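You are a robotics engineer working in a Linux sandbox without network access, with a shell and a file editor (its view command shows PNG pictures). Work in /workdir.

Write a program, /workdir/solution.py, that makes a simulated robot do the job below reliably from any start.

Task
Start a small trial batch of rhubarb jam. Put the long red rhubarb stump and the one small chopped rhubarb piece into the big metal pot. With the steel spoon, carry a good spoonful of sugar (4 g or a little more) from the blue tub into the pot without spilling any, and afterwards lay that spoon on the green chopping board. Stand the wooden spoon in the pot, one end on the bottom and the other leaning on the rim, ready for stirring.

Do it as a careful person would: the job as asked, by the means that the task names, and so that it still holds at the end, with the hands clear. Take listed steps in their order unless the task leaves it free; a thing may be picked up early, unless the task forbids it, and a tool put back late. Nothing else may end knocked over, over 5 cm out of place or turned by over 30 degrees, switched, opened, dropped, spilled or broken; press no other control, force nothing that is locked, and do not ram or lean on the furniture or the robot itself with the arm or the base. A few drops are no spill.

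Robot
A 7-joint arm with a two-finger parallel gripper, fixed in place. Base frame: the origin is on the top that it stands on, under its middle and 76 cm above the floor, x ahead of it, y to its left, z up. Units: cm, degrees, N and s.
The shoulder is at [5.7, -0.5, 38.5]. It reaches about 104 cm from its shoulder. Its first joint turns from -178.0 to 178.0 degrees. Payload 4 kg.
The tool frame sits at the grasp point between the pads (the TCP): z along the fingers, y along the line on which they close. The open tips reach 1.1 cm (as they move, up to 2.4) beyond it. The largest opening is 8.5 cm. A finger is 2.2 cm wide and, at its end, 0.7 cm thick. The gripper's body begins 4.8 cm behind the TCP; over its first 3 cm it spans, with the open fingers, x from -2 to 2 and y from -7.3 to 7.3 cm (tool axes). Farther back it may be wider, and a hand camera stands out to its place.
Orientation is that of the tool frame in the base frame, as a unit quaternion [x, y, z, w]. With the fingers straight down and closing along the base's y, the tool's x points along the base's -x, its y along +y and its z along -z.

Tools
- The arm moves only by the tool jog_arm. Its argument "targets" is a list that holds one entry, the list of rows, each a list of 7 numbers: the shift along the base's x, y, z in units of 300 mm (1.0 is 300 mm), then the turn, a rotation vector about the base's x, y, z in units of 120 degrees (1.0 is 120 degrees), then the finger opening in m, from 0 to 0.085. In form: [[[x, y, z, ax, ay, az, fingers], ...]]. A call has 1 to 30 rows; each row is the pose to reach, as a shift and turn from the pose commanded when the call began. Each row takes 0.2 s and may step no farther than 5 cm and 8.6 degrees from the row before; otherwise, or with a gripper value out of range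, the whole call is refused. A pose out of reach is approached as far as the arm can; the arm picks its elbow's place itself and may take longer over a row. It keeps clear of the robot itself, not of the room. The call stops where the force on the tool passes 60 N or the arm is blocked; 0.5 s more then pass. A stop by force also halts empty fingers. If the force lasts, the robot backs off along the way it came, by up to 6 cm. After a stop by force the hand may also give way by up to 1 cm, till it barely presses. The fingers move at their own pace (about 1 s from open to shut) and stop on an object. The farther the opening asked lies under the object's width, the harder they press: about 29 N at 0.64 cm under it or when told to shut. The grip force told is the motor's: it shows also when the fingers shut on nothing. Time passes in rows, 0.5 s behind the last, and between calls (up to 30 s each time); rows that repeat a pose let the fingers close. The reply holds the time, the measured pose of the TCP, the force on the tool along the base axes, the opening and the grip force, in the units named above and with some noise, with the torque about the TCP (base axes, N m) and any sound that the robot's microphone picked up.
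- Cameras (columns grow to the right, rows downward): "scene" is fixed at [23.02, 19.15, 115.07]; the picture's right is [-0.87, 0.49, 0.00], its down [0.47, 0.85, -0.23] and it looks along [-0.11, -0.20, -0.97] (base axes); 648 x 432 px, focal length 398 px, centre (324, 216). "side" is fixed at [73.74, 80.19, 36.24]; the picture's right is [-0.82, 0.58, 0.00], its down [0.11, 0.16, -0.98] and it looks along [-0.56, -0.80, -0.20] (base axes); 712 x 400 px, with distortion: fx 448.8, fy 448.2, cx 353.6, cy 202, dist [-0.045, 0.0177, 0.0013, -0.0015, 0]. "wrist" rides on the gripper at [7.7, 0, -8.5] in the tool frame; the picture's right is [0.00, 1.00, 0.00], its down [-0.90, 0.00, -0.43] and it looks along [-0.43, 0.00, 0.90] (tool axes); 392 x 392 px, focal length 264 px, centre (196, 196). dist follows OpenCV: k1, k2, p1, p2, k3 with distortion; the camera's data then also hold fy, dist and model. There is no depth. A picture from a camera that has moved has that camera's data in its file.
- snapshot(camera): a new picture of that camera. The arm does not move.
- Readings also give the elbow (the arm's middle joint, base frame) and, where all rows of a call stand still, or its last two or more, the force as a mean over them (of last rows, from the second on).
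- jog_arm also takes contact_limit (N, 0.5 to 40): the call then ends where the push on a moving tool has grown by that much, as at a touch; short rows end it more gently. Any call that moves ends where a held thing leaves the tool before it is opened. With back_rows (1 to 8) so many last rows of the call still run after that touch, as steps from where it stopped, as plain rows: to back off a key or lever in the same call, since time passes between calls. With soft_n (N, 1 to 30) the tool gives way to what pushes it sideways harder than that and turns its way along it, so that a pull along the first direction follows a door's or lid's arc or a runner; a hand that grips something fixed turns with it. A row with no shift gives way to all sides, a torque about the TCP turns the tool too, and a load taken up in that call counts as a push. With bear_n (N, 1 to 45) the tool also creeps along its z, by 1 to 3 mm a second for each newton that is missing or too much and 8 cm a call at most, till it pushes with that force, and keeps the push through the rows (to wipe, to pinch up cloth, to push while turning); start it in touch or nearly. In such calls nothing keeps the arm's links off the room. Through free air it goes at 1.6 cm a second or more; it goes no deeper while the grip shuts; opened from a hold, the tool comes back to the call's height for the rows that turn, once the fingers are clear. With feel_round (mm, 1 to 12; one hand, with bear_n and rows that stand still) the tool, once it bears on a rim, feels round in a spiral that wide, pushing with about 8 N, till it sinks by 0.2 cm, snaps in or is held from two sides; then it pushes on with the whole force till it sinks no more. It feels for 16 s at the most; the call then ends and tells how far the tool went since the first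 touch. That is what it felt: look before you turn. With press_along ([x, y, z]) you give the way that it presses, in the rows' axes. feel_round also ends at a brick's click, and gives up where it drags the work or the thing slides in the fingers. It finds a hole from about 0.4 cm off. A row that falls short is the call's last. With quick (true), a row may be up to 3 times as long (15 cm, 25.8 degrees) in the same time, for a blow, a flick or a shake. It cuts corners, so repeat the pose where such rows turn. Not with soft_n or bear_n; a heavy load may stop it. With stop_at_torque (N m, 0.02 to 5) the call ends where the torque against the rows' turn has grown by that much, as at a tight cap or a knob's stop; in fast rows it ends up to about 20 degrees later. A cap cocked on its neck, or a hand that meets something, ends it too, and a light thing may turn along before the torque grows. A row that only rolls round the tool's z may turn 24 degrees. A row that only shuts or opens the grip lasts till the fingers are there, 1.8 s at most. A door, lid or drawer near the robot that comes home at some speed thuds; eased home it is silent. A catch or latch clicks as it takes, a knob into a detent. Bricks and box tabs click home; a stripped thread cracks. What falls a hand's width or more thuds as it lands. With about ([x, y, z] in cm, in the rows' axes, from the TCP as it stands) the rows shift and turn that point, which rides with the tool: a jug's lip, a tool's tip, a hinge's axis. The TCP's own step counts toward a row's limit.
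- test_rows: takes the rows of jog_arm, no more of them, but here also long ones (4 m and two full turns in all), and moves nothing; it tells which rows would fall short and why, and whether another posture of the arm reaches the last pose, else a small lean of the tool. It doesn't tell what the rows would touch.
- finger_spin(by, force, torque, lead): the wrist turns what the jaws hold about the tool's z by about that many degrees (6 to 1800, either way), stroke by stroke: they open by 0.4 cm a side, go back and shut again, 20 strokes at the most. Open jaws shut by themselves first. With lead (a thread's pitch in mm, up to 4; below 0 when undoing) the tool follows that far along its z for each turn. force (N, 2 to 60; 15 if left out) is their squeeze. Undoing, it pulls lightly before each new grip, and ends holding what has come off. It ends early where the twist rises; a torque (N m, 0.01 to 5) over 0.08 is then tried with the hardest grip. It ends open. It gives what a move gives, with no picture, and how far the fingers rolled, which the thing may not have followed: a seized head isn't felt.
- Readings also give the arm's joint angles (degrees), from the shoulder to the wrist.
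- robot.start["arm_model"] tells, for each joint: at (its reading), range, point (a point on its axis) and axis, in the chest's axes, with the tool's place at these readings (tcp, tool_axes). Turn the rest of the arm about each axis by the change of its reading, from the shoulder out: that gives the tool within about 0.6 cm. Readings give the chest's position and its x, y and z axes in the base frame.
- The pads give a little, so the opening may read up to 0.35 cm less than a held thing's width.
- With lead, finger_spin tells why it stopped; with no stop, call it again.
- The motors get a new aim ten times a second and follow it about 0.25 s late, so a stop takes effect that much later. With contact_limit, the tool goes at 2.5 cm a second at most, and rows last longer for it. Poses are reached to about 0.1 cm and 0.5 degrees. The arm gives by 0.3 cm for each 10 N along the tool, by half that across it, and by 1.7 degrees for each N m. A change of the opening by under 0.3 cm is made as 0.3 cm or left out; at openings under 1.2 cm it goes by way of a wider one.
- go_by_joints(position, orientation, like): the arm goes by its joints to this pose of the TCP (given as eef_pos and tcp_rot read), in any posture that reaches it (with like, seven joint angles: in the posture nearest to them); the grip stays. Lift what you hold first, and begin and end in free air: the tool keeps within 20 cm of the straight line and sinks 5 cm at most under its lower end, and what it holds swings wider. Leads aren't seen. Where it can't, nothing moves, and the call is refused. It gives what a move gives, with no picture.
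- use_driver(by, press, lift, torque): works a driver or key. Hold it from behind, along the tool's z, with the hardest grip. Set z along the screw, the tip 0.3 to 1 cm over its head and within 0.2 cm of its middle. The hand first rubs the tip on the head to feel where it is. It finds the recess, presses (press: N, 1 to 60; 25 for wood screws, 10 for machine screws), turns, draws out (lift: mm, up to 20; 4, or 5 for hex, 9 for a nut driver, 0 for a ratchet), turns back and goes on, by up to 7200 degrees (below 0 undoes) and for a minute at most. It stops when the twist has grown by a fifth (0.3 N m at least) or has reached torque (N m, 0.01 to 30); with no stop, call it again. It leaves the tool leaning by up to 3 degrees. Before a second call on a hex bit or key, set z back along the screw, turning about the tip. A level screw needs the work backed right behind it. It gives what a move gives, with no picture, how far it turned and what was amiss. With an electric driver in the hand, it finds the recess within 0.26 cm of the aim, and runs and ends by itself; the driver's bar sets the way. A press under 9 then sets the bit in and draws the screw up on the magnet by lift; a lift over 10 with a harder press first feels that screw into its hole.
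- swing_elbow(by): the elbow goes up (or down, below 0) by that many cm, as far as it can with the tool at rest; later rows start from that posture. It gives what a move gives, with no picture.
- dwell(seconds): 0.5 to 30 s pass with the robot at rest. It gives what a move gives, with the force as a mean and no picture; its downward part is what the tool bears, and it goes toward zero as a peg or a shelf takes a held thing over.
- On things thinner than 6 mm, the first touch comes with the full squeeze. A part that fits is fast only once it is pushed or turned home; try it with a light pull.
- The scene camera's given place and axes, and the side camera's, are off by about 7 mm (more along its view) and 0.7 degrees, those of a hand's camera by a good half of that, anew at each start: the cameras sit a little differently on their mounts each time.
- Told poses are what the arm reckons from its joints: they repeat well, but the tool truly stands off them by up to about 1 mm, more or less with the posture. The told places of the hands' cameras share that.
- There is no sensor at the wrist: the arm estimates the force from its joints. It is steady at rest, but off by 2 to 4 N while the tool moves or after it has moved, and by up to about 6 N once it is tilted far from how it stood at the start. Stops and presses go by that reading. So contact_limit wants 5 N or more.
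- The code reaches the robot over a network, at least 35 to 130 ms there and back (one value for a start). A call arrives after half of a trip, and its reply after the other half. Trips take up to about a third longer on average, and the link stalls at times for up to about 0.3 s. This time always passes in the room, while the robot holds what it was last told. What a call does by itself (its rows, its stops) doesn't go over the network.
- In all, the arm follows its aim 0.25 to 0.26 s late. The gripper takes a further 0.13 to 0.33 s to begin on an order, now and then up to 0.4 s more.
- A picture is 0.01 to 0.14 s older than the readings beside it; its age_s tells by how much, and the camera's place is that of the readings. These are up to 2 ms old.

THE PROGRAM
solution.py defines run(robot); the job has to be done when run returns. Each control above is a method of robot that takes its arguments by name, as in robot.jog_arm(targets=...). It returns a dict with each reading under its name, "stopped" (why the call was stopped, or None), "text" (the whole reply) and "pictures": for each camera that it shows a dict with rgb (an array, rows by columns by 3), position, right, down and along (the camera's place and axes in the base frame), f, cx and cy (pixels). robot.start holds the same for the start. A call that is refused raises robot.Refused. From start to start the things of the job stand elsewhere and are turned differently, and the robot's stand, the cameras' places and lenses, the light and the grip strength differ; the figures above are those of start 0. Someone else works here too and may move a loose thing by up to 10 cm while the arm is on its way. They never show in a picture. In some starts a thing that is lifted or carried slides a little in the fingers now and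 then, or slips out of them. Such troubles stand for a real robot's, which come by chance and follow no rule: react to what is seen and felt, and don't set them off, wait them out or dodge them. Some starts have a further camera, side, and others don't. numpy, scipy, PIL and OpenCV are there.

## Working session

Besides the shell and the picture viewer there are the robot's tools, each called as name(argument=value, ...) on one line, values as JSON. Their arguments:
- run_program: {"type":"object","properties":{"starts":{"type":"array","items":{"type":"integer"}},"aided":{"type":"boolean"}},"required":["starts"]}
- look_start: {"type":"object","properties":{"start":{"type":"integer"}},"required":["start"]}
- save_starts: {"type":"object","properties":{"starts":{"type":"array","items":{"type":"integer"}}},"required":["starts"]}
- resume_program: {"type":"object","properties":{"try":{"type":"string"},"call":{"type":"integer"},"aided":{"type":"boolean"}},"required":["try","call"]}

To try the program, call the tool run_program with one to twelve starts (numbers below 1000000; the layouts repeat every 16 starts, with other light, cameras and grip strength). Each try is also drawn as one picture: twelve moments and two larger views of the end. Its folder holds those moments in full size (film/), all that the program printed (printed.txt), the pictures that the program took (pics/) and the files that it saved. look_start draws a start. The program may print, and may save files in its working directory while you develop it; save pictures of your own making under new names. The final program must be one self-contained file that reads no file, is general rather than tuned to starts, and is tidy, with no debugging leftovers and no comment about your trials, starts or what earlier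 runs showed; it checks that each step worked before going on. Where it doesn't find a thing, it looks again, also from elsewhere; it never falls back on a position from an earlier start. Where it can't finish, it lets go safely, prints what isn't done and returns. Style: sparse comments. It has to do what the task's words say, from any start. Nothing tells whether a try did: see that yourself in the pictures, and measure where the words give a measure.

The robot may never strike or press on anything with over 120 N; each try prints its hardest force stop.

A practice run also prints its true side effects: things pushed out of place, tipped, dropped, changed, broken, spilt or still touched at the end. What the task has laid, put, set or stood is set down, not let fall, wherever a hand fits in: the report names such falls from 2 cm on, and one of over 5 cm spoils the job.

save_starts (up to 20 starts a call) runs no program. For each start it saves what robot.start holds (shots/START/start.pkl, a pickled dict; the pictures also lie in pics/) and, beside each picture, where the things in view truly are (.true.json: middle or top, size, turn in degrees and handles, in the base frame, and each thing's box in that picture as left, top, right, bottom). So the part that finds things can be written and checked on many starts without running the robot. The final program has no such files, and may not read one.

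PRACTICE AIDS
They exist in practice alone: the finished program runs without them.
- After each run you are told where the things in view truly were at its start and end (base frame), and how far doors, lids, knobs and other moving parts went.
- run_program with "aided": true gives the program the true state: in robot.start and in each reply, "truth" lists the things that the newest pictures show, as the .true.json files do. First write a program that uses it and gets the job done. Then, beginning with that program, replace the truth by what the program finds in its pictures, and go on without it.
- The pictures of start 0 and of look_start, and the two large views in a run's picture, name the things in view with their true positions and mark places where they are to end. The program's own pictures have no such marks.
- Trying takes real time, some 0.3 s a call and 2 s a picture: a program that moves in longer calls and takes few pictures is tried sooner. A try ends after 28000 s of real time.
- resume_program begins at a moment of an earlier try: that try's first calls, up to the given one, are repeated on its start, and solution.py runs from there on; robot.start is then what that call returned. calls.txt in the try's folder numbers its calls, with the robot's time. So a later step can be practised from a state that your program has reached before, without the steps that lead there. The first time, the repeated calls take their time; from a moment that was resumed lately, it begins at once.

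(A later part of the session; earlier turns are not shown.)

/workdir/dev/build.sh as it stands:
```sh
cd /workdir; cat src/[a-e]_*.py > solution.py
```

```bash
cd /workdir && cat src/a_geom.py src/b_plan.py
```

```text
"""Start a trial batch of rhubarb jam. Lengths are in cm, angles in degrees, poses are 4 x 4 matrices."""
import contextlib
import itertools
import time

import cv2
import numpy as np
from scipy import ndimage
from scipy.sparse.csgraph import connected_components
from scipy.spatial import cKDTree
from scipy.spatial.transform import Rotation as Rot

STUMP, PIECE, STEEL, WOOD = "rhubarb stump", "rhubarb piece", "steel spoon", "wooden spoon"
POT, TUB, BOARD = "pot", "sugar tub", "chopping board"
HANDLES, TABLE, FLESH = "pot handles", "table", "cut face"
RHUBARB = (STUMP, PIECE)

POT_R, POT_LIP, POT_H, POT_FLOOR = 11.5, 12.05, 16.0, 0.5
TUB_R, TUB_LIP, TUB_H = 6.1, 6.33, 14.5
BOARD_H = 0.8
BOARD_HALF = np.array([14.9, 10.15])

# Outlines of the things as they lie: place along the length, half width, height of that edge.
SHAPES = {
    STUMP: np.array([[-3.8, 1.1, 1.0], [0, 1.1, 1.0], [3.8, 1.5, 1.0]]),
    PIECE: np.array([[-1.05, 0.95, 0.85], [1.05, 0.95, 0.85]]),
    STEEL: np.array([[-9.3, .3, .3], [-8.6, .64, .2], [-7, .65, .2], [-4.7, .59, .45], [-2, .46, .95],
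                     [.5, .33, 1.45], [2.2, .29, 1.75], [3.35, .34, 1.55], [3.7, .77, 1.55], [4.1, 1.25, 1.5],
                     [4.6, 1.6, 1.5], [5.4, 1.88, 1.5], [6.3, 1.97, 1.5], [7.5, 1.74, 1.55], [8.5, 1.32, 1.55],
                     [9.1, .9, 1.55], [9.4, .5, 1.55]]),
    WOOD: np.array([[-14.95, .55, .6], [5.8, .55, .7], [7, 1.1, .9], [8.5, 2.05, 1.1], [10.8, 2.4, 1.2],
                    [13, 1.95, 1.3], [14.4, 1.1, 1.3], [14.95, .4, 1.3]]),
}
STEEL_TIP = np.array([9.45, 0, 1.15])
WOOD_TIP = np.array([14.8, 0, 0.8])

BASE_AXIS = np.array([6.0, 0.0])
FINGER_REACH = 2.35
OPEN = 8.5
CARRY_Z = 7.0
TRAVEL_Z = 18.0
SURVEY_Z = 56.0

# The fingers' opening on the way to a thing, and the least and most that they may read once they hold it.
GRASPS = {STUMP: (5.5, 1.2, 4.2), PIECE: (5.0, 1.2, 3.2), STEEL: (3.6, 0.35, 1.6), WOOD: (3.8, 0.6, 1.8)}
# The steel spoon's tip as it is emptied into a vessel: ahead, height, pitch.
POURS = {POT: np.array([(0, 27, 0), (0, 17, 8), (0, 12, 30), (0, 11, 62), (-0.5, 11.5, 95)]),
         TUB: np.array([(2, 22, 0), (2, 18.5, 20), (1, 16, 45), (0, 14, 62), (-0.5, 14, 75)])}
LEAST_SUGAR, MOST_SUGAR = 4.8, 9.0
EXIT_PITCH = 44


class Setback(Exception):
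    """A step went wrong and may be tried again."""


class NoWay(Setback):
    """The arm can't get there."""


def shift(x, y=None, z=None):
    T = np.eye(4)
    T[:3, 3] = x if y is None else (x, y, z)
    return T


def spin(axis, deg):
    T = np.eye(4)
    i, j = (axis + 1) % 3, (axis + 2) % 3
    T[i, i] = T[j, j] = np.cos(np.radians(deg))
    T[j, i] = np.sin(np.radians(deg))
    T[i, j] = -T[j, i]
    return T


def placed(x, y, z, yaw=0.0, pitch=0.0):
    return shift(x, y, z) @ spin(2, yaw) @ spin(1, pitch)


def poses_of(x, y, z, yaw=0.0, pitch=0.0, roll=0.0):
    """Like placed, for arrays."""
    values = np.column_stack(np.broadcast_arrays(x, y, z, yaw, pitch, roll))
    T = np.tile(np.eye(4), (len(values), 1, 1))
    T[:, :3, 3], T[:, :3, :3] = values[:, :3], Rot.from_euler("ZYX", values[:, 3:], degrees=True).as_matrix()
    return T


def hand_at(x, y, z, yaw, lean=0.0):
    """Fingers down with the camera on the side of yaw; lean swings the fingertips to that side."""
    return placed(x, y, z, yaw, -lean) @ spin(0, 180)


def raised(T, dz):
    return shift(0, 0, dz) @ T


def apply(T, pts):
    return pts @ np.swapaxes(T[..., :3, :3], -1, -2) + T[..., None, :3, 3]


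def yaw_of(T):
    return np.degrees(np.arctan2(T[1, 0], T[0, 0]))


def heading(deg):
    return np.stack([np.cos(np.radians(deg)), np.sin(np.radians(deg))], -1)


def wrap(deg):
    return (deg + 180) % 360 - 180


def norm(v):
    return np.linalg.norm(v, axis=-1)


def between(A, B, step, turn):
    """Poses after A up to B, for one pair or a batch, in steps no longer than given."""
    A, B = A.reshape(-1, 4, 4), B.reshape(-1, 4, 4)
    move = B[:, :3, 3] - A[:, :3, 3]
    swing = Rot.from_matrix(B[:, :3, :3] @ A[:, :3, :3].transpose(0, 2, 1)).as_rotvec()
    n = int(np.ceil(max(norm(move).max() / step, np.degrees(norm(swing).max()) / turn, 1e-6)))
    out = np.repeat(A[:, None], n, 1)
    for k in range(n):
        out[:, k, :3, 3] += move * (k + 1) / n
        out[:, k, :3, :3] = Rot.from_rotvec(swing * (k + 1) / n).as_matrix() @ A[:, :3, :3]
    return out


def section(name, s):
    shape = SHAPES[name]
    return np.interp(s, shape[:, 0], shape[:, 1]), np.interp(s, shape[:, 0], shape[:, 2])


def balls_of(name, T):
    """A thing at pose T as balls: x, y, z, radius."""
    half = SHAPES[name][-1, 0]
    s = np.linspace(0.7 - half, half - 0.7, int(half) + 2)
    width, height = section(name, s)
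    return np.column_stack([apply(T, np.column_stack([s, 0 * s, height])), width])


def leaning(pot, feet, bearings):
    """Poses of the wooden spoon with its tip on the pot's bottom at feet and its handle on the rim."""
    past = (feet * heading(bearings)).sum(-1)
    run, rise = past + np.sqrt(POT_R ** 2 - norm(feet) ** 2 + past ** 2) - 0.3, POT_H - POT_FLOOR
    pitch = np.degrees(np.arctan2(rise, run) + np.arcsin(WOOD_TIP[2] / np.hypot(rise, run)))
    return poses_of(*(pot[:2, 3] + feet).T, POT_FLOOR, bearings, pitch) @ shift(-WOOD_TIP)


class Kinematics:
    def __init__(self, start):
        model = start["arm_model"]
        chest = np.array(start["chest axes"], float).T
        origin = np.array(start["chest position"], float)
        self.zero = np.array(model["at"], float)
        self.limits = np.array(model["range"], float)
        self.points = np.array(model["point"], float) @ chest.T + origin
        axes = np.array(model["axis"], float) @ chest.T
        self.axes = axes / norm(axes)[:, None]
        self.tcp = chest @ np.array(model["tcp"], float) + origin
        self.tool = Rot.from_matrix(chest @ np.array(model["tool_axes"], float).T).as_matrix()
        self.cross = np.array([[[0, -z, y], [z, 0, -x], [-y, x, 0]] for x, y, z in self.axes])

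    def forward(self, q):
        """Joint points, joint axes and tool pose for each posture."""
        a = np.radians(np.reshape(q, (-1, 7)) - self.zero)[..., None, None]
        turns = np.eye(3) + np.sin(a) * self.cross + (1 - np.cos(a)) * (self.cross @ self.cross)
        T = np.tile(np.eye(4), (len(a), 1, 1))
        R, t = T[:, :3, :3], T[:, :3, 3]
        points, axes = np.empty((2, len(a), 7, 3))
        for j in range(7):
            points[:, j], axes[:, j] = R @ self.points[j] + t, R @ self.axes[j]
            R = R @ turns[:, j]
            t = points[:, j] - R @ self.points[j]
        T[:, :3, :3], T[:, :3, 3] = R @ self.tool, R @ self.tcp + t
        return points, axes, T

    def solve(self, q, goal, rounds):
        """Least joint motion toward the goals; also tells which were reached."""
        for _ in range(rounds):
            points, axes, T = self.forward(q)
            swing = Rot.from_matrix(goal[:, :3, :3] @ T[:, :3, :3].transpose(0, 2, 1)).as_rotvec()
            error = np.hstack([(goal[:, :3, 3] - T[:, :3, 3]) / 30, swing])
            J = np.concatenate([np.cross(axes, T[:, None, :3, 3] - points) / 30, axes], 2)
            step = J @ np.linalg.solve(J.transpose(0, 2, 1) @ J + 1e-4 * np.eye(6), error[..., None])
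            q = q + np.degrees(step[..., 0]).clip(-25, 25)
        return q, norm(error) < 0.03

    def postures(self, goals):
        """Postures for each goal over a fan of elbow places, with the index of their goal."""
        shoulder, elbow, wrist = self.points[[1, 3, 5]]
        upper, fore = norm(elbow - shoulder), norm(wrist - elbow)
        swings = np.radians([-60, -40, -20, 0, 20, 40, 60])
        index = np.repeat(np.arange(len(goals)), len(swings))
        swing = np.tile(swings, len(goals))[:, None]
        G = goals[index]
        reach = G[:, :3, 3] - G[:, :3, 2] * norm(self.tcp - wrist) - (*BASE_AXIS, shoulder[2])
        span = norm(reach).clip(upper - fore + 1, upper + fore - 0.1)[:, None]
        along = reach / norm(reach)[:, None]
        side = np.cross(along, [1e-6, 0, 1])
        side /= norm(side)[:, None]
        near = (upper ** 2 - fore ** 2 + span ** 2) / (2 * span)
        out = np.cos(swing) * np.cross(side, along) + np.sin(swing) * side
        arm = near * along + np.sqrt(upper ** 2 - near ** 2) * out
        q1, q2 = np.arctan2(arm[:, 1], arm[:, 0]), np.arccos(arm[:, 2] / upper)
        lower = Rot.from_euler("ZY", np.column_stack([q1, q2])).inv().apply(span * along - arm)
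        q3, q4 = np.arctan2(lower[:, 1], lower[:, 0]), np.arccos((lower[:, 2] / fore).clip(-1, 1))
        R = (Rot.from_euler("ZY", np.column_stack([q1, q2])) * Rot.from_euler("ZY", np.column_stack([q3, q4])))
        W = R.inv().as_matrix() @ G[:, :3, :3] @ spin(2, 180)[:3, :3]
        q5, q6 = np.arctan2(W[:, 1, 2], W[:, 0, 2]), np.arccos(W[:, 2, 2].clip(-1, 1))
        q7 = np.arctan2(W[:, 2, 1], -W[:, 2, 0])
        q = np.degrees(np.column_stack([q1, q2, -q3, q4, -q5, q6, -q7]))
        q = np.vstack([q, q * [1, -1, 1, 1, 1, 1, 1] + [180, 0, 180, 0, 0, 0, 0]])
        q = wrap(np.vstack([q, q * [1, 1, 1, 1, 1, -1, 1] + [0, 0, 0, 0, 180, 0, 180]]))
        index = np.tile(index, 4)
        keep = (abs(q[:, 2]) < 110) & (abs(q[:, 4]) < 110) & (self.slack(q) > 0)
        if not keep.any():
            return q[keep], index[keep]
        q, reached = self.solve(q[keep], goals[index[keep]], 5)
        return q[reached], index[keep][reached]

    def slack(self, q):
        room = np.minimum(q - self.limits[:, 0], self.limits[:, 1] - q)
        return (room * [1, 1, 1, 5, 1, 1, 1]).min(-1)


def hand_balls(gap):
    """The hand's body and its fingertips as balls in the tool frame."""
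    body = [(0, 0, -31, 6.3), (0, 0, -26, 5), (0, 0, -21, 4.4), (0, 0, -16.5, 4.4), (0, 0, -12, 4.2),
            (0, 0, -7.8, 3.2), (8.1, 0, -9.7, 2), (5, 0, -11.2, 1.3), (5.6, 0, -15.5, 2.3), (-4.1, 0, -10.2, 2.4)]
    tips = []
    for s in (-1, 1):
        body += [(5.6, 3 * s, -15.5, 2.3), (0, 3.5 * s, -9, 2.2), (0, s * (4.1 + 0.15 * gap), -6.7, 2.2),
                 (0, s * (gap / 2 + 1.7), -3.4, 2)]
        tips += [(x, s * (gap / 2 + 0.5), z, 0.8) for x in (-0.5, 0.5) for z in (-0.5, 1.6)]
    return np.array(body, float), np.array(tips, float)


class Room:
    """Distances to the robot's own stand and to what has been seen on the table."""

    def __init__(self):
        self.things, self.lost = {}, {}
        self.left_spots = {name: [] for name in SHAPES}
        self.clutter = None

    def lose(self, name):
        if name in self.things:
            self.lost[name] = self.things.pop(name)

    def put(self, name, T):
        if name == POT and POT in self.things:
            for content in [other for other in SHAPES if self.in_pot(other)]:
                self.things[content] = shift(T[:3, 3] - self.things[POT][:3, 3]) @ self.things[content]
        self.things[name] = T

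    def in_pot(self, name):
        return name in self.things and norm(self.things[name][:2, 3] - self.things[POT][:2, 3]) < POT_R

    def on_board(self, name):
        balls = balls_of(name, np.linalg.inv(self.things[BOARD]) @ self.things[name])
        return bool((abs(balls[:, :2]) < BOARD_HALF).all())

    @staticmethod
    def post(p, xy, radius, low, high):
        out = np.stack([norm(p[..., :2] - xy) - radius, np.maximum(low - p[..., 2], p[..., 2] - high)])
        return np.hypot(*out.clip(0)) + out.max(0).clip(None, 0)

    def to_stand(self, p):
        plate = abs(p - [0.95, 4.3, 8.4]) - [10.7, 17.6, 1.7]
        return np.min([norm(plate.clip(0)) + plate.max(-1).clip(None, 0), self.post(p, (0, 0), 11, -5, 7),
                       self.post(p, (-6, 16.5), 3, 7, 80), self.post(p, (-4, 16.5), 9, 73, 100)], 0)

    def to_column(self, p):
        return np.minimum(self.post(p, BASE_AXIS, 5.5, 7, 30), self.post(p, BASE_AXIS, 7, 27, 44))

    def to_all(self, p, ignore):
        d = [self.to_stand(p)]
        for name, T in self.things.items():
            if name == ignore or name == BOARD:
                continue
            if name in (POT, TUB):
                radius, height, taper = (POT_R, POT_H, 0) if name == POT else (TUB_R, TUB_H, 0.1)
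                wall = radius - taper * (height - p[..., 2]).clip(0)
                d.append(np.hypot(norm(p[..., :2] - T[:2, 3]) - wall, (p[..., 2] - height).clip(0)) - 0.15)
            if name == POT:
                local = abs(apply(np.linalg.inv(T), p.reshape(-1, 3)).reshape(p.shape) - [0, 0, 14.6])
                d.append(norm((abs(local - [14.3, 0, 0]) - [2.7, 5, 1]).clip(0)))
            if name in SHAPES:
                balls = balls_of(name, T)
                far, which = cKDTree(balls[:, :3]).query(p)
                d.append(far - balls[which, 3])
        if self.clutter is not None:
            d.append(self.clutter.query(p, distance_upper_bound=14)[0] - 1.0)
        return np.min(d, 0)


class Planner:
    def __init__(self, kin, room):
        self.kin, self.room = kin, room
        self.rng = np.random.default_rng(0)
        self.whim = 0

    @property
    def margin(self):
        return max(0.2, 1 - 0.4 * self.whim)

    def hand_clearance(self, T, gap, load, ignore):
        body, tips = hand_balls(gap)
        tips = tips if load is None else np.vstack([tips, load])
        balls = np.vstack([body, tips])
        p = apply(T, balls[:, :3])
        d = np.minimum(self.room.to_all(p, ignore), self.room.to_column(p)) - balls[:, 3]
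        above = p[..., 2] - balls[:, 3]
        n = len(body)
        return np.minimum(np.minimum(d, above)[..., :n].min(-1), d[..., n:].min(-1) + 0.7), above.min(-1)

    def arm_clearance(self, points):
        shoulder, elbow, wrist = points[:, 1, None], points[:, 3, None], points[:, 5, None]
        upper = shoulder + np.linspace(0.25, 1, 6)[:, None] * (elbow - shoulder)
        fore = elbow + np.linspace(0.2, 0.8, 4)[:, None] * (wrist - elbow)
        p = np.concatenate([upper, fore], 1)
        radius = np.array([5.2, 5, 5, 5, 5.5, 7, 5.5, 5, 4.8, 5])
        return (np.minimum(self.room.to_all(p, None), p[..., 2]) - radius).min(-1)

    def rank(self, options, gap, now, load=None, ignore=None, stay=False, most=250):
        """Options are (cost, key poses, note). Gives the workable ones, best first, as
        (cost, key poses, note, first posture); with stay they have to start from the posture now."""
        if not options:
            return []
        keys = np.array([o[1] for o in options])
        cost = np.array([o[0] for o in options]) + self.whim * self.rng.uniform(-1, 1, len(options))
        live = np.flatnonzero(self.hand_clearance(keys, gap, load, ignore)[0].min(1) > self.margin)
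        if not len(live):
            return []
        keys = keys[live]
        poses = np.concatenate([keys[:, :1]] + [between(keys[:, k], keys[:, k + 1], 3, 10)
                                                for k in range(keys.shape[1] - 1)], 1)
        clear = self.hand_clearance(poses, gap, load, ignore)[0]
        cost = cost[live] + 1.5 * (4 - clear).clip(0).mean(1) + 0.5 * (4 - clear.min(1)).clip(0)
        cost[clear.min(1) <= self.margin] = np.inf
        order = np.argsort(cost)[:np.isfinite(cost).sum()]
        for first in range(0, len(order), most):
            batch = order[first:first + most]
            if stay:
                start, which = np.tile(now, (len(batch), 1)), np.arange(len(batch))
            else:
                start, which = self.kin.postures(poses[batch, 0])
            which = batch[which]
            total = cost[which] + self.follow(start, poses, which)
            total += (abs(start - now) * [1, 1, 0.7, 1, 0.5, 0.7, 0.5]).sum(1) / 200
            ranked = [(total[i], keys[which[i]], options[live[which[i]]][2], start[i])
                      for i in np.argsort(total)[:np.isfinite(total).sum()]]
            if ranked:
                return ranked
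        return []

    def follow(self, q, poses, which):
        """What it costs each posture to follow its poses; infinite where it can't."""
        cost = np.full(len(q), np.inf)
        live, worst = np.arange(len(q)), np.zeros(len(q))
        for k in range(poses.shape[1]):
            if not len(live):
                return cost
            new, reached = self.kin.solve(q, poses[which[live], k], 3)
            points = self.kin.forward(new)[0]
            slack, clear = self.kin.slack(new), self.arm_clearance(points)
            behind = (-12 - points[:, 3, 0]).clip(0) / 3
            strain = (25 - slack).clip(0) / 12 + (5 - clear).clip(0) / 2 + (new[:, [2, 4]] ** 2).sum(1) / 9000 + behind
            good = reached & (slack > 5) & (clear > self.margin) & (abs(new - q).max(1) < 32)
            q, live, worst = new[good], live[good], np.maximum(worst, strain)[good]
        cost[live] = worst
        return cost

    def judge(self, q, gap, load):
        """For each posture the clearance, the lowest point's height, how upright the hand is, and its place."""
        points, _, T = self.kin.forward(q)
        clear, low = self.hand_clearance(T, gap, load, None)
        return np.minimum(clear, self.arm_clearance(points)), low, -T[:, 2, 2], T[:, :3, 3]

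    def free(self, route, gap, load, floor, margin):
        clear, low, upright, ends = self.judge(route[[0, -1]], gap, load)
        for a, b in zip(route, route[1:]):
            c, z, up, tcp = self.judge(np.linspace(a, b, int(abs(b - a).max() / 4) + 2), gap, load)
            need = np.minimum(margin, (clear - 0.3 + 0.2 * norm(tcp[:, None] - ends)).min(1))
            if not ((c > need) & (z > min(low.min() - 0.5, floor)) & (up > upright.min() - 0.25)).all():
                return False
        return True

    def short_route(self, start, goal, gap, load):
        """Postures that keep the tool near the straight line and low, or None."""
        clear, _, _, ends = self.judge(np.array([start, goal]), gap, load)
        share = np.linspace(0, 1, 4)[:, None]
        for arch in (0, 4, 8, 13) if clear.min() > 2 else ():
            q = start + share * (goal - start)
            T = self.kin.forward(q)[2]
            T[1:3, :3, 3] = ends[0] + share[1:3] * (ends[1] - ends[0]) + (0, 0, arch)
            q, reached = self.kin.solve(q, T, 6)
            if reached.all() and self.kin.slack(q).min() > 5 and self.free(q, gap, load, CARRY_Z, 3):
                return list(q[1:])
        return None

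    def route(self, start, goal, gap, load, floor):
        """Postures to pass on straight lines in joint space, or None."""
        def length(r):
            return norm(np.diff(self.kin.forward(r)[2][:, :3, 3], axis=0)).sum() + norm(np.diff(r, axis=0)).sum() / 4

        for margin, spread, count in ((3.5, 12, 1), (3.5, 25, 1), (3.5, 25, 2), (1.5, 20, 1), (1.5, 35, 2)):
            if self.free(np.array([start, goal]), gap, load, floor, margin):
                return [goal]
            share = np.sort(self.rng.uniform(0.1, 0.9, (300, count, 1)), 1)
            vias = start + share * (goal - start) + self.rng.normal(0, spread, (300, count, 7))
            c, z, _, _ = self.judge(vias, gap, load)
            good = ((c > margin) & (z > floor)).reshape(300, count) & (self.kin.slack(vias) > 5)
            for r in sorted((np.vstack([start, v, goal]) for v in vias[good.all(1)]), key=length)[:40]:
                if self.free(r, gap, load, floor, margin):
                    return list(r[1:])
        return None


class Arm:
    def __init__(self, robot, room):
        self.robot, self.room = robot, room
        self.kin = Kinematics(robot.start)
        self.aim = OPEN
        self.held = self.in_hand = self.as_taken = None
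        self.grams = 0
        self.note(robot.start)

    def note(self, reply):
        self.pose = shift(np.array(reply["eef_pos"], float))
        self.pose[:3, :3] = Rot.from_quat(reply["tcp_rot"]).as_matrix()
        self.q = np.array(reply["joint angles"], float)
        self.gap = reply["finger_gap"]
        self.stopped = reply["stopped"]
        if self.held and self.gap < 0.25:
            name, self.held, self.grams = self.held, None, 0
            self.room.lost[name] = self.pose @ self.in_hand
            self.room.left_spots[name].append(self.room.lost[name][:2, 3])
            raise Setback(f"the {name} slipped out of the fingers")

    def call(self, control, **arguments):
        try:
            self.note(control(**arguments))
        except self.robot.Refused as refusal:
            raise Setback(f"a move was refused: {refusal}")

    @property
    def load(self):
        return balls_of(self.held, self.in_hand) if self.held else None

    @property
    def released(self):
        return min(OPEN, self.gap + 1.8)

    def send(self, poses, **options):
        rows = [[*(T[:3, 3] - self.pose[:3, 3]) / 30,
                 *Rot.from_matrix(T[:3, :3] @ self.pose[:3, :3].T).as_rotvec(degrees=True) / 120,
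                 self.aim / 100] for T in poses]
        self.call(self.robot.jog_arm, targets=[np.array(rows).tolist()], **options)

    def jog(self, keys, step=2.5, turn=6.0, touch=None, gap=None):
        """Follow key poses. With touch (N) a contact ends the move; tells whether one did."""
        self.aim = gap or self.aim
        keys = [self.pose, *keys]
        poses = np.concatenate([between(a, b, step, turn)[0] for a, b in zip(keys, keys[1:])])
        for part in np.array_split(poses, -(-len(poses) // 30)):
            self.send(part, **({"contact_limit": touch} if touch else {}))
            if self.stopped and touch:
                return True
            if self.stopped:
                raise Setback(f"the arm was stopped: {self.stopped}")
            if norm(self.pose[:3, 3] - part[-1][:3, 3]) > 1.0:
                raise Setback("the arm fell short of its aim")
        return False

    def fingers(self, gap):
        if gap != self.aim:
            self.aim = gap
            self.send([self.pose] * 3)

    def travel(self, route):
        for a, b in zip([self.q, *route], route):
            legs = int(np.ceil((abs(b - a) / [45, 45, 60, 45, 60, 45, 120]).max()))
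            for q in np.linspace(a, b, legs + 1)[1:]:
                T = self.kin.forward(q)[2][0]
                self.call(self.robot.go_by_joints, position=T[:3, 3].tolist(), like=q.tolist(),
                          orientation=Rot.from_matrix(T[:3, :3]).as_quat().tolist())
                if self.stopped:
                    raise Setback(f"the arm was stopped: {self.stopped}")
```

```bash
cd /workdir && cat src/c_view.py src/d_eyes.py
```

```text
class View:
    """A picture with its camera; frame has the axes right, down, along."""

    def __init__(self, picture, mount=np.eye(4)):
        self.rgb = np.asarray(picture["rgb"], np.float32)
        self.frame = shift(np.array(picture["position"], float))
        axes = np.column_stack([picture[k] for k in ("right", "down", "along")])
        self.frame[:3, :3] = Rot.from_matrix(axes).as_matrix()
        self.focal = np.array([picture["f"], picture.get("fy", picture["f"])], float)
        self.centre = np.array([picture["cx"], picture["cy"]], float) - 0.5
        self.hand = self.frame @ np.linalg.inv(mount)
        self.usable = np.ones(self.rgb.shape[:2], np.uint8)
        self.depth = np.full(self.rgb.shape[:2], np.nan, np.float32)

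    @property
    def eye(self):
        return self.frame[:3, 3]

    def project(self, p):
        local = (p - self.eye) @ self.frame[:3, :3]
        return local[..., :2] / local[..., 2:].clip(0.5) * self.focal + self.centre

    def rays(self, uv):
        flat = (uv - self.centre) / self.focal
        return np.concatenate([flat, np.ones_like(flat[..., :1])], -1) @ self.frame[:3, :3].T

    def covered_by(self, corners):
        """The pixels behind the convex body with these corners."""
        mask = np.zeros(self.usable.shape, np.uint8)
        corners = corners[(corners - self.eye) @ self.frame[:3, 2] > 0.5]
        if len(corners):
            cv2.fillConvexPoly(mask, cv2.convexHull(self.project(corners).astype(np.int32)), 1)
        return mask > 0

    def adjust(self, offset, gap):
        """Shift the camera on its mount and mark the pixels that the hand hides."""
        self.frame[:3, 3] += self.hand[:3, :3] @ offset
        self.usable[:] = 1
        for side in (-1, 1):
            tip = 1.4 + (FINGER_REACH - 1.1) * np.sqrt(max(0, 1 - (gap / OPEN) ** 2))
            pad = box((-1.3, 1.3), (gap / 2 - 0.15, gap / 2 + 1.1), (-3, tip))
            link = np.vstack([box((-2, 2), (gap / 2 + 0.3, gap / 2 + 2.6), (tip - 5.5, tip - 4.2)),
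                              box((-2, 2), (1.2, 6), (-6, -5.5))])
            back = np.vstack([box((-1, 1), (gap / 2, gap / 2 + 1.6), (tip - 1.2, tip - 1)), link])
            for part in (pad, link, back, box((-2, 2), (0, 4), (-6, -4.6))):
                self.usable[self.covered_by(apply(self.hand, part * [1, side, 1]))] = 0


def box(*spans):
    return np.array(list(itertools.product(*spans)), float)


def sample(image, uv, outside=0):
    """The image's values at any array of pixel places."""
    flat = uv.reshape(-1, 2).astype(np.float32)
    grid = np.resize(flat, (len(flat) // 1024 + 1, 1024, 2))
    values = cv2.remap(image, grid, None, cv2.INTER_LINEAR, borderValue=(outside,) * 4)
    return values.reshape(-1, *image.shape[2:])[:len(flat)].reshape(uv.shape[:-1] + image.shape[2:])


def blur(image, sigma):
    return cv2.GaussianBlur(image, (0, 0), sigma)


def climb(score, start, spans, rounds=4, count=7):
    """Grid search that closes in on the best of score(candidates)."""
    best, spans = np.array(start, float), np.array(spans, float)
    for n in np.broadcast_to(count, rounds):
        candidates = best + box(*[np.linspace(-s, s, n if s else 1) for s in spans])
        values = score(candidates)
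        best, spans = candidates[values.argmax()], spans * 2.4 / (n - 1)
    return best, values.max()


def mount_offset(views, gap):
    """How far the hand's camera sits off its told place, from the light side faces of the open pads."""
    gray = np.log(np.mean([v.rgb.mean(2) for v in views], 0) + 8)
    inner, outer = gap / 2, gap / 2 + 0.7
    edges = [((1.1, y, z), (0, way, 0)) for y, way in ((inner, 1), (outer, -1)) for z in np.linspace(-2.4, 0.6, 10)]
    edges += [((1.1, y, -2.65), (0, 0, 1)) for y in np.linspace(inner + 0.15, outer - 0.15, 5)]
    places, inward = np.vstack([edges, np.array(edges) * [1, -1, 1]]).transpose(1, 0, 2)
    view, offset = views[0], np.zeros(3)
    for span, count, sigma, step in ((1.8, 31, 1.5, 0.1), (0.2, 9, 0.7, 0.05)):
        image = blur(gray, sigma)

        def score(offsets):
            inside, outside = (sample(image, view.project(apply(view.hand, places + k * inward - offsets[:, None])),
                                      np.nan) for k in (step, -step))
            return np.nan_to_num(np.tanh((inside - outside) / 0.3)).mean(1)

        offset, _ = climb(score, offset, [span] * 3, 2, (count, 5))
    return offset


def stereo(view, others, near, far):
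    """Points that match between a view and others taken beside it; leaves their depths in the view."""
    def texture(v):
        image = blur(v.rgb, 0.6)
        return (image - blur(image, 3)) * v.usable[..., None]

    def window(a, b):
        return cv2.blur(cv2.transform(a * b, np.ones((1, 3))), (7, 7))

    size = view.usable.shape[::-1]
    K = np.array([[view.focal[0], 0, view.centre[0]], [0, view.focal[1], view.centre[1]], [0, 0, 1]])
    baseline = max(norm(o.eye - view.eye) for o in others)
    inverse = np.arange(1 / far, 1 / near, 1 / (baseline * view.focal[0]))
    own = texture(view)
    power = window(own, own) + 4
    each = np.zeros((len(others), len(inverse), *view.usable.shape), np.float32)
    for other, scores in zip(others, each):
        image, move = texture(other), np.linalg.inv(other.frame) @ view.frame
        for k, w in enumerate(inverse):
            H = K @ (move[:3, :3] + np.outer(move[:3, 3], [0, 0, w])) @ np.linalg.inv(K)
            seen = cv2.warpPerspective(image, H, size, flags=cv2.INTER_LINEAR | cv2.WARP_INVERSE_MAP)
            scores[k] = window(own, seen) / np.sqrt(power * (window(seen, seen) + 4))
    scores = (each.mean(0) + each.min(0)) / 2
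    best = scores[1:-1].argmax(0)[None] + 1
    before, top, after = (np.take_along_axis(scores, best + k, 0)[0] for k in (-1, 0, 1))
    rival = np.where(abs(np.arange(len(inverse))[:, None, None] - best) > 3, scores, -1).max(0)
    good = (top > 0.62) & (top - rival > 0.06) & (top >= np.maximum(before, after)) & (view.usable > 0)
    level = np.where(good, best[0], -9).astype(np.int16)
    cv2.filterSpeckles(level, -9, 60, 1)
    rows, cols = np.nonzero(level >= 0)
    fine = (best[0] + (after - before) / (2 * (2 * top - before - after) + 1e-6))[rows, cols]
    view.depth[rows, cols] = depth = 1 / np.interp(fine, np.arange(len(inverse)), inverse)
    return view.eye + view.rays(np.column_stack([cols, rows])) * depth[:, None]


def solid_parts(points, views):
    """The points on a centimetre grid, without those that most views see through and without stray clusters."""
    beyond = np.array([sample(v.depth, v.project(points), np.nan) - (points - v.eye) @ v.frame[:3, 2] for v in views])
    points = points[(abs(beyond) < 3).sum(0) > (beyond > 3).sum(0)]
    cells, counts = np.unique(np.round(points), axis=0, return_counts=True)
    cells = cells[counts >= 2]
    links = cKDTree(cells).sparse_distance_matrix(cKDTree(cells), 2.1)
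    labels = connected_components(links)[1]
    return cells[np.bincount(labels)[labels] >= 20]


def ring(radius, z):
    return np.column_stack([radius * heading(np.arange(0, 360, 6)), np.full(60, z)])


def outline(corners, count):
    """Points spread along a counter-clockwise polygon, and the inward direction at each."""
    corners = np.vstack([corners, corners[:1]])
    length = np.cumsum([0, *norm(np.diff(corners, axis=0))])
    marks = (np.arange(count) + 0.5) * length[-1] / count
    points, ahead = (np.column_stack([np.interp(marks + d, length, c) for c in corners.T]) for d in (0, 0.02))
    inward = np.cross([0, 0, 1], ahead - points)
    return points, inward / norm(inward)[:, None]


def both_sides(shape):
    return np.vstack([shape * [1, -1, 1], shape[::-1]])


OUTLINES = {name: outline(both_sides(shape), 40 + 6 * int(shape[-1, 0])) for name, shape in SHAPES.items()}
OUTLINES[STUMP] = outline(np.array([[-3.7, -1.3, 1], [-1.5, -1.1, 1], [0, -1.05, 1], [1.5, -1.25, 1], [3.3, -1.85, 1],
                                    [3.7, 0.95, 1], [0, 1.1, 1], [-2, 0.9, 1], [-3.9, 0.55, 1]]), 50)
OUTLINES[POT] = outline(ring(POT_LIP, POT_H), 90)
OUTLINES[TUB] = outline(ring(TUB_LIP, TUB_H), 70)
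BAR = outline(both_sides(box((15.15, 16.45), (4,), (14.6,))), 30)
OUTLINES[HANDLES] = [np.vstack([part, part * [-1, -1, 1]]) for part in BAR]
OUTLINES[BOARD] = outline(both_sides(box((-1, 1), (1,), (1,)) * [*BOARD_HALF, BOARD_H]), 100)

# Colours as the logarithms of red and of blue over green, and how far they may stray.
COLOURS = {STUMP: (0.75, 0, 0.5, 0.3), PIECE: (0.7, -0.03, 0.5, 0.3), STEEL: (0.02, 0, 0.4, 0.4),
           WOOD: (0.22, -0.38, 0.3, 0.3), POT: (0, -0.03, 0.35, 0.35), TUB: (-0.3, 0.25, 0.3, 0.3),
           BOARD: (-0.26, -1.15, 0.4, 0.55), HANDLES: (0, 0, 0.3, 0.3), TABLE: (0.62, -0.5, 0.4, 0.45),
           FLESH: (0.25, -0.16, 0.2, 0.18)}


def tints(rgb):
    return cv2.transform(np.log(rgb + 8), np.array([[1, -1, 0], [0, -1, 1], [0, 0.6, 0]]))


def likeness(name, tint):
    red, blue, red_spread, blue_spread = COLOURS[name]
    like = np.exp(-((tint[..., 0] - red) / red_spread) ** 2 - ((tint[..., 1] - blue) / blue_spread) ** 2)
    return np.maximum(like, 0.75 * likeness(FLESH, tint)) if name in RHUBARB else like


def mean_of_seen(values):
    """The mean along the first axis without the gaps, and where there is one."""
    count = np.isfinite(values).sum(0)
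    return np.nansum(values, 0) / count.clip(1), count > 0


def sugar_in_bowl(view, spoon):
    """Grams on the steel spoon, from the area in which dark gaps between grains run both ways."""
    cell = 0.05
    x, y = np.mgrid[2.8:10.2:cell, -2.6:2.6:cell]
    image = sample(view.rgb, view.project(apply(spoon, np.dstack([x, y, 0 * x + 1.55]))))
    gray = np.log(blur(image, 1).min(2) + 25)
    bowl = ((abs(y) < section(STEEL, x)[0] - 0.2) & (x > 4.3) & (x < 9.2)).astype(np.float32)
    gaps = [blur(cv2.morphologyEx(gray, cv2.MORPH_BLACKHAT, np.ones(bar, np.uint8)).clip(0, 0.3) * bowl, 5)
            for bar in ((9, 1), (1, 9))]
    grainy = np.minimum(*gaps) / blur(bowl, 5).clip(0.01) * bowl
    pile = grainy > 0.5 * max(0.07, np.percentile(grainy[bowl > 0], 90))
    patches = cv2.findContours(pile.astype(np.uint8), cv2.RETR_EXTERNAL, cv2.CHAIN_APPROX_SIMPLE)[0]
    if not patches:
        return 0.0
    area = cv2.contourArea(cv2.convexHull(max(patches, key=cv2.contourArea))) * cell ** 2
    return 0.42 * area ** 1.2


class Matcher:
    """Scores poses by how much of a thing's outline shows as an edge with the thing's colour inside."""

    def __init__(self, name, sights, about, tolerance):
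        self.name, self.sights = name, []
        self.points, self.inward = OUTLINES[name]
        points = apply(about, self.points).reshape(-1, 3)
        for view, image in sights:
            pixel = norm(points.mean(0) - view.eye) / view.focal[0]
            step = max(tolerance, 1.3 * pixel)
            if np.isfinite(sample(image, view.project(points), np.nan)).any():
                soft = blur(np.nan_to_num(image), 0.4 * step / pixel)
                soft[ndimage.maximum_filter(np.isnan(image[..., 0]), int(step / pixel) + 2)] = np.nan
                self.sights.append((view, soft, step))

    def __call__(self, poses):
        level, inward = apply(poses, self.points), self.inward @ poses[:, :3, :3].transpose(0, 2, 1)
        values = np.full((max(1, len(self.sights)), *level.shape[:2]), np.nan)
        for value, (view, image, step) in zip(values, self.sights):
            points, toward = level.copy(), view.eye - level
            if self.name == PIECE:  # a block's outline runs along its far top edges and its near bottom edges
                points[..., 2] += 0.55 * np.tanh(4 * (inward * toward).sum(-1) / toward[..., 2])
            inner, outer = (sample(image, view.project(points + k * inward), np.nan) for k in (step, -step))
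            core = sample(image, view.project(points + 0.7 * inward), np.nan) if self.name in RHUBARB else inner
            unrest = np.nan_to_num(norm(outer - np.roll(outer, 1, 1)))
            edge = np.tanh(norm(inner - outer) / 0.4) - 0.5 * np.tanh(unrest / 0.4)
            value[:] = edge * likeness(self.name, core)
        value, seen = mean_of_seen(values)
        return value.sum(1) / np.sqrt(seen.sum(1).clip(1) * len(self.points))


class Eyes:
    def __init__(self, robot, arm, room):
        self.robot, self.arm, self.room = robot, arm, room
        self.things = room.things
        self.mount = np.linalg.inv(arm.pose) @ View(robot.start["pictures"]["wrist"]).frame
        self.offset, self.cast = np.zeros((2, 3), np.float32)
        self.bare_map = self.hunch = None
        self.roll = 0

    def shoot(self):
        time.sleep(0.4)  # the arm comes to rest
        view = View(self.robot.snapshot(camera="wrist")["pictures"]["wrist"], self.mount)
        view.adjust(self.offset, self.arm.gap)
        return view

    def calibrate(self, views):
        """Correct the camera's place and its colour cast by the look of the fingers."""
        offset = mount_offset(views, self.arm.gap)
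        self.offset += offset
        for view in views:
            view.adjust(offset, self.arm.gap)
        self.cast[:2] = np.median(np.vstack([tints(v.rgb)[v.usable == 0] for v in views]), 0)[:2]

    def sight(self, view, name, low=True):
        """The view with its tints, blank where the robot or, for a low thing, anything else is in the way."""
        hidden = (view.usable == 0) | view.covered_by(box((-9.8, 11.7), (-13.3, 21.9), (6.7, 10.1)))
        for radius, top, xy in ((11, 7, (0, 0)), (5.5, 40, BASE_AXIS)):
            hidden |= view.covered_by(np.vstack([ring(radius, 0), ring(radius, top)]) + (*xy, 0))
        others = {self.arm.held: view.hand @ self.arm.in_hand} if self.arm.held else {}
        if low:
            others.update({k: T for k, T in self.things.items() if name not in RHUBARB or k not in (STEEL, WOOD)})
        for other, T in others.items():
            if other in SHAPES and other != name:
                balls = balls_of(other, T)
                for pair in zip(balls, balls[1:]):
                    hidden |= view.covered_by(np.vstack([b[:3] + ring(b[3] + 0.6, z) for b in pair for z in (-.6, .6)]))
            elif other == TUB:
                hidden |= view.covered_by(apply(T, np.vstack([ring(5, 0), ring(TUB_LIP, TUB_H)])))
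            elif other == POT:
                floor, mouth = (view.covered_by(apply(T, ring(POT_R, z))) for z in (0, POT_H))
                body = apply(T, np.vstack([ring(POT_LIP, 0), ring(POT_LIP, POT_H)]))
                hidden |= view.covered_by(body) & ~(floor & (mouth | (view.eye[2] < POT_H + 5)))
        if low and self.room.clutter:
            cells = self.room.clutter.data
            depth = (cells - view.eye) @ view.frame[:3, 2]
            specks = np.zeros_like(view.usable)
            for (u, v), d in zip(view.project(cells[depth > 5]), depth[depth > 5]):
                cv2.circle(specks, (int(u), int(v)), int(view.focal[0] / d) + 1, 1, -1)
            hidden |= specks > 0
        image = tints(view.rgb) - self.cast
        image[hidden] = np.nan
        return view, image

    def support(self, name, xy):
        z = np.zeros(xy.shape[:-1])
        if name in SHAPES and BOARD in self.things:
            board = self.things[BOARD]
            z[(abs((xy - board[:2, 3]) @ board[:2, :2]) < BOARD_HALF).all(-1)] = BOARD_H
        if name in SHAPES and POT in self.things:
            z[norm(xy - self.things[POT][:2, 3]) < POT_R] = POT_FLOOR
        return z

    def candidates(self, name, sights, centre, reach, count=10):
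        """Places and turns where the thing's colour shows in about its shape, on a map made of the views."""
        points, inward = OUTLINES[name]
        size = norm(points[:, :2]).max()
        cell = 0.4 if size > 5 else 0.3
        half, n = int(size / cell) + 1, int((reach + size) / cell)
        xy = centre + cell * np.moveaxis(np.mgrid[-n:n + 1, -n:n + 1], 0, -1)
        grid = np.dstack([xy, self.support(name, xy) + points[:, 2].mean()])
        like, seen = mean_of_seen([sample(blur(likeness(name, image), 0.8), view.project(grid), np.nan)
                                   for view, image in sights])
        slopes = np.nan_to_num(np.gradient(np.where(seen, like, np.nan))).astype(np.float32)
        best, turn = np.zeros((2, *like.shape))
        for yaw in [0] if name in (POT, TUB) else np.arange(0, 360, min(15, 55 / size)):
            R = spin(2, yaw)[:2, :2]
            kernels = np.zeros((2 * half + 1, 2 * half + 1, 2), np.float32)
            np.add.at(kernels, tuple(np.round(R @ points[:, :2].T / cell).astype(int) + half), inward[:, :2] @ R.T)
            response = sum(cv2.filter2D(slopes[k], -1, kernels[..., k], borderType=cv2.BORDER_CONSTANT) for k in (0, 1))
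            turn[response > best], best = yaw, np.maximum(best, response)
        if name in SHAPES and self.bare_map is not None:
            best[(self.bareness(xy) < -5) & (self.support(name, xy) == 0)] = 0
        peaks = (best == ndimage.maximum_filter(best, 7)) & (best > 0.3 * best.max()) & (norm(xy - centre) < reach)
        return np.column_stack([xy[peaks], turn[peaks]])[np.argsort(-best[peaks])[:count]]

    def fit(self, name, sights, start, near, tolerance, span):
        """The best pose around a start, and its score; what the pictures leave open stays as in near."""
        size = norm(OUTLINES[name][0][:, :2]).max()
        matcher = Matcher(name, sights, placed(*start[:2], 0, start[2]), tolerance)

        def score(c):
            value = matcher(poses_of(c[:, 0], c[:, 1], self.support(name, c[:, :2]), c[:, 2]))
            if near is None:
                return value
            off = norm(c[:, :2] - near[:2, 3]) + abs(wrap(c[:, 2] - yaw_of(near))) * size / 60
            return value + 0.04 * np.exp(-off / 2)

        return climb(score, start, [span, span, 0 if name in (POT, TUB) else min(25, 60 * span / size)], 3, (7, 5, 5))

    def fits_lying(self, name, views, near, reach):
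        sights = [self.sight(view, name, name in SHAPES) for view in views]
        starts = [*self.candidates(name, sights, BASE_AXIS if near is None else near[:2, 3], reach)]
        if near is not None:
            starts.append(np.array([*near[:2, 3], yaw_of(near)]))
        rough = sorted((self.fit(name, sights, start, near, 0.35, 0.8) for start in starts), key=lambda f: -f[1])
        for start, _ in rough[:3]:
            (x, y, yaw), value = self.fit(name, sights, start, near, 0.25 if name == STUMP else 0.17, 0.3)
            yield placed(x, y, self.support(name, np.array([[x, y]]))[0], yaw), value

    def fits_at_pot(self, name, views):
        """The steel spoon lying in the pot; the wooden one standing in it or lying across its rim."""
        pot = self.things[POT]
        grid = box(np.arange(-10, 10.1, 0.8), np.arange(-10, 10.1, 0.8), np.arange(0, 360, 3))
        grid = grid[(norm(grid[:, :2]) < 10) & ((grid[:, :2] * heading(grid[:, 2])).sum(1) > 0)]
        matcher = Matcher(name, [self.sight(view, name, name == STEEL) for view in views], raised(pot, 8), 0.35)
        for stands, turn in itertools.product((False, True) if name == WOOD else (False,), (0, 180)):
            def poses(c):
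                flat = poses_of(*(pot[:2, 3] + c[:, :2]).T, POT_H if name == WOOD else POT_FLOOR, c[:, 2])
                return (leaning(pot, c[:, :2], c[:, 2]) if stands else flat) @ spin(2, turn)

            def score(c):
                return np.concatenate([matcher(poses(part)) for part in np.array_split(c, 10)])

            best, value = climb(score, grid[score(grid).argmax()], (0.6, 0.6, 3), 2)
            yield poses(best[None])[0], value

    def find(self, name, views, near=None, reach=85):
        """Note where a thing is. A single view has to show a small thing well, unless it is where expected."""
        def merit(fit):
            expected = near is not None and norm(fit[0][:3, 3] - near[:3, 3]) < 1.2
            return fit[1] - (0.35 if expected or name not in SHAPES or len(views) > 2 else 0.5)

        fits = [(near, 0), *self.fits_lying(name, views, near, reach)]
        if name in (STEEL, WOOD) and POT in self.things and (name in self.room.lost or self.room.in_pot(name)):
            fits += self.fits_at_pot(name, views)
        self.hunch, best = max(fits, key=lambda fit: fit[1]), max(fits, key=merit)
        if merit(best) < 0:
            return False
        T = best[0]
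        if name == POT and (near is None or norm(T[:3, 3] - near[:3, 3]) > 1.2):
            yaws = np.arange(-90, 90, 2)
            turns = poses_of(*T[:3, 3], yaws + (0 if near is None else yaw_of(near)))
            values = Matcher(HANDLES, [self.sight(v, POT, False) for v in views], turns, 0.4)(turns)
            T = turns[(values - (near is not None) * abs(yaws) / 400).argmax()]
        elif name == POT:
            T[:3, :3] = near[:3, :3]
        self.room.put(name, T)
        return True

    def map_table(self, groups):
        """Note what stands up from the table, and where its top is not bare."""
        middles, unknown = [group[1] for group in groups], []
        self.room.clutter = None
        for before, view, after in groups:
            points = stereo(view, [before, after], 13, 300)
            known = view.covered_by(apply(self.things[POT], ring(POT_R, POT_H)))
            known = np.float32(known | np.isnan(self.sight(view, TABLE)[1][..., 0]))
            unknown.append(points[sample(cv2.dilate(known, np.ones((11, 11))), view.project(points)) == 0])
        points = np.vstack(unknown)
        keep = (points[:, 2] > 5.5) & (self.room.to_stand(points) > 3) & (self.room.to_column(points) > 4)
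        keep &= (norm(points[:, :2] - self.things[POT][:2, 3]) > 20) | (points[:, 2] > 26)
        self.room.clutter = cKDTree(solid_parts(points[keep], middles))
        grid = np.dstack([*np.meshgrid(*[np.arange(-90, 90, 0.6)] * 2), np.zeros((300, 300))])
        like, _ = mean_of_seen([sample(likeness(TABLE, image), view.project(grid), np.nan)
                                for view, image in (self.sight(v, TABLE) for v in middles)])
        bare = (like > 0.35) | (cKDTree(balls_of(STEEL, self.things[STEEL])[:, :3]).query(grid)[0] < 4)
        self.bare_map = 0.6 * (ndimage.distance_transform_edt(bare) - ndimage.distance_transform_edt(~bare))

    def bareness(self, xy):
        """How far places lie within the bare part of the table; negative outside of it."""
        return sample(np.float32(self.bare_map), (xy + 90) / 0.6, -99)

    def bare_places(self, name, around):
        """Poses near a place where the thing would lie on the bare table with room about it."""
        grid = box(np.arange(-60, 61, 4), np.arange(-60, 61, 4), np.arange(0, 360, 30))
        x, y, yaw = grid[np.argsort(norm(grid[:, :2]))].T
        places = poses_of(x + around[0, 3], y + around[1, 3], 0, yaw)
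        points = apply(places, balls_of(name, np.eye(4))[:, :3])
        free = (self.bareness(points[..., :2]) > 4.5) & (self.room.to_all(points, name) > 4)
        return places[(free & (self.support(name, points[..., :2]) == 0)).all(1)][:300]

    def check_hold(self):
        """Look how the steel spoon has slid, pivoted and rolled since it was taken; gives the view and its pose."""
        view, taken = self.shoot(), self.arm.as_taken
        s = (np.linalg.inv(taken) @ [0, 0, FINGER_REACH - 0.9, 1])[0]
        pinch = placed(s, 0, section(STEEL, s)[1], 0, -11)
        points, inward = outline(both_sides(SHAPES[STEEL][4:]), 130)

        def moved(c):
            back, side, sunk, pitch, roll = c.T
            pivot = pinch @ poses_of(0, 0, 0, 0, pitch, roll) @ np.linalg.inv(pinch)
            return taken @ pivot @ poses_of(-back, side, -0.4 * back - sunk)

        def scorer(step):
            image = np.where(view.usable[..., None], blur(tints(view.rgb), 11 * step), np.float32("nan"))

            def score(c):
                inner, outer = (sample(image, view.project(apply(view.hand @ moved(c), points + k * inward)), np.nan)
                                for k in (step, -step))
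                unlikely = 0.5 * c[:, 2] ** 2 + 1.2e-3 * (c[:, 3] - 4 * c[:, 0]) ** 2 + 1e-3 * abs(c[:, 4])
                return mean_of_seen(np.tanh(norm(inner - outer) / 0.35).T)[0] - unlikely
            return score

        rolls = (-14, 0, 14) if self.arm.gap > 0.5 else (-85, 85)
        grid = box(np.arange(-1.4, 3.5, 0.2), (-0.15, 0.15), (-0.3, 0, 0.3), np.arange(-10, 21, 1.5), rolls)
        rough = scorer(0.13)
        best, _ = climb(rough, grid[rough(grid).argmax()], (0.25, 0.2, 0.3, 2, 8), 2, 5)
        best, _ = climb(scorer(0.07), best, (0.15, 0.08, 0.15, 1.5, 3), 2, 5)
        slid = (abs(best[[0, 2, 3]]) > (0.3, 0.3, 2)).any()
        if not self.arm.grams or self.arm.gap < 0.5:
            self.roll = best[4].clip(-35, 35)  # a spoon on its edge is laid down half righted, and then falls flat
        self.arm.in_hand = moved(np.array([[*best[:4] * [slid, 0, slid, slid], self.roll]]))[0]
        return view, view.hand @ moved(best[None])[0]

    def sugar_level(self, views):
        if not self.find(TUB, views, self.things[TUB], 13):
            self.room.lose(TUB)
            raise Setback("the sugar tub is not where it was")
        points = stereo(views[1], views[::2], 12, 50)
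        heights = points[norm(points[:, :2] - self.things[TUB][:2, 3]) < 4, 2]
        if len(heights) < 100 or not 5 < np.median(heights) < TUB_H:
            raise Setback("the sugar's level can't be made out")
        return np.median(heights) - 0.45

    def sugar_on_spoon(self):
        return sugar_in_bowl(*self.check_hold())
```

```bash
cd /workdir && ls dev runs | head -150; cat dev/build_shadow.sh; cat dev/mkscoop.py; cat dev/ed.py
```

```text
dev:
base.py
build.sh
build_inject.sh
build_shadow.sh
build_truth.sh
cam.py
clutter.npy
crops.py
dragtest.py
ed.py
holds.py
inject.py
kin.py
lib.py
mkclutter.py
mkscoop.py
mock.py
mockall.sh
mont.py
pick.py
reach.py
replay.py
rh.py
sc.py
scores.py
shadow.py
show.sh
survey_try.py
t1.py
t10.py
t11.py
t12.py
t13.py
t14.py
t15.py
t16.py
t17.py
t18.py
t19.py
t2.py
t20.py
t21.py
t22.py
t23.py
t24.py
t25.py
t26.py
t27.py
t28.py
t29.py
t3.py
t30.py
t31.py
t32.py
t33.py
t34.py
t35.py
t36.py
t37.py
t38.py
t39.py
t4.py
t40.py
t41.py
t42.py
t43.py
t44.py
t45.py
t46.py
t47.py
t48.py
t49.py
t5.py
t50.py
t6.py
t7.py
t8.py
t9.py
tip.py
tk.py
truth_eyes.py
where.py

runs:
002_start3
004_start7
005_start12
006_start12
007_start12
008_start12
009_start12
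010_start12
011_start12
012_start12
013_start0
013_start10
013_start4
014_start12
015_start1
015_start12
015_start4
016_start28
016_start32
017_start28
018_start28
019_start28
020_start28
021_start48
021_start49
021_start50
021_start51
021_start52
021_start53
021_start54
021_start55
022_start48
022_start52
022_start53
022_start54
022_start56
022_start57
023_start58
023_start59
023_start60
023_start61
023_start62
023_start63
024_start58
024_start59
024_start60
024_start61
024_start62
024_start63
025_start52
025_start58
025_start59
025_start60
025_start61
025_start62
026_start4
027_start52
027_start59
028_start52
028_start58
028_start59
028_start60
028_start61
028_start62
cd /workdir; cat src/[a-d]_*.py dev/shadow.py src/e_cook.py > solution.py
# usage: mkscoop.py run k "python statements changing the dig"
import sys,pickle,numpy as np
run,k,extra=sys.argv[1],int(sys.argv[2]),sys.argv[3]
d=pickle.load(open(f'/workdir/runs/{run}/log.pkl','rb')); e=d['log'][k]
level=float([l for l in open(f'/workdir/runs/{run}/printed.txt') if 'level' in l][0].split()[1])
src=''.join(open(f'/workdir/{f}').read() for f in ('src/a_geom.py','src/b_plan.py','src/c_view.py','src/d_eyes.py','dev/shadow.py','src/e_cook.py'))
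st={kk:d['start'][kk] for kk in ('arm_model','chest axes','chest position')}
src+=f'''

def run(robot):
    st=dict(robot.start); st.update({st!r}); st['stopped']=None
    r=robot.jog_arm(targets=[[[0,0,0,0,0,0,0]]]); st.update({{k:r[k] for k in ('eef_pos','tcp_rot','joint angles','finger_gap')}})
    st['pictures']=robot.snapshot(camera='wrist')['pictures']
    class R:
        def __getattr__(s,n): return st if n=='start' else getattr(robot,n)
    c=Cook(R()); c.things.update({{k:np.array(v) for k,v in { {k:v.tolist() for k,v in e['things'].items()}!r}.items()}})
    c.eyes.offset+=np.array({d['off'].tolist()}); c.eyes.cast+=np.array({d['cast'].tolist()})
    c.arm.held,c.arm.in_hand,c.arm.aim=STEEL,np.array({e['in_hand'].tolist()}),0
    c.sugar_level={level}
    c.eyes.check_hold()
    spoon=c.arm.pose@c.arm.in_hand; bearing=yaw_of(spoon); high=8*(apply(spoon,STEEL_TIP[None])[0,2]>29)
    exit_pitch=44; after=None
    {extra}
    path = smooth(c.dig(exit_pitch, high), (5, 5, 6, 4, 5, 5, 10, 4, 5, 6))
    poses = c.spoon_path(c.things[TUB][:2, 3], bearing, path)
    c.arm.jog(poses[:1]); c.arm.jog(poses[1:], turn=7)
    print(c.eyes.sugar_on_spoon())
    if after: after()
    c.eyes.dump()
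'''
open('/workdir/solution.py','w').write(src)
def sub(p, pairs):
    s=open(p).read()
    for a,b in pairs:
        assert s.count(a)==1,(s.count(a),a)
        s=s.replace(a,b)
    open(p,'w').write(s)
def cut(p,a,b,new):
    s=open(p).read(); i=s.index(a); j=s.index(b,i); open(p,'w').write(s[:i]+new+s[j:])
A,B,C,D,E=('/workdir/src/'+n for n in ('a_geom.py','b_plan.py','c_view.py','d_eyes.py','e_cook.py'))
```

```bash
cd /workdir && cp -r src src_v4 && sh dev/build.sh && python -m py_compile solution.py && wc -l solution.py && awk 'length>120' solution.py | wc -l
```

```text
1543 solution.py
0
```

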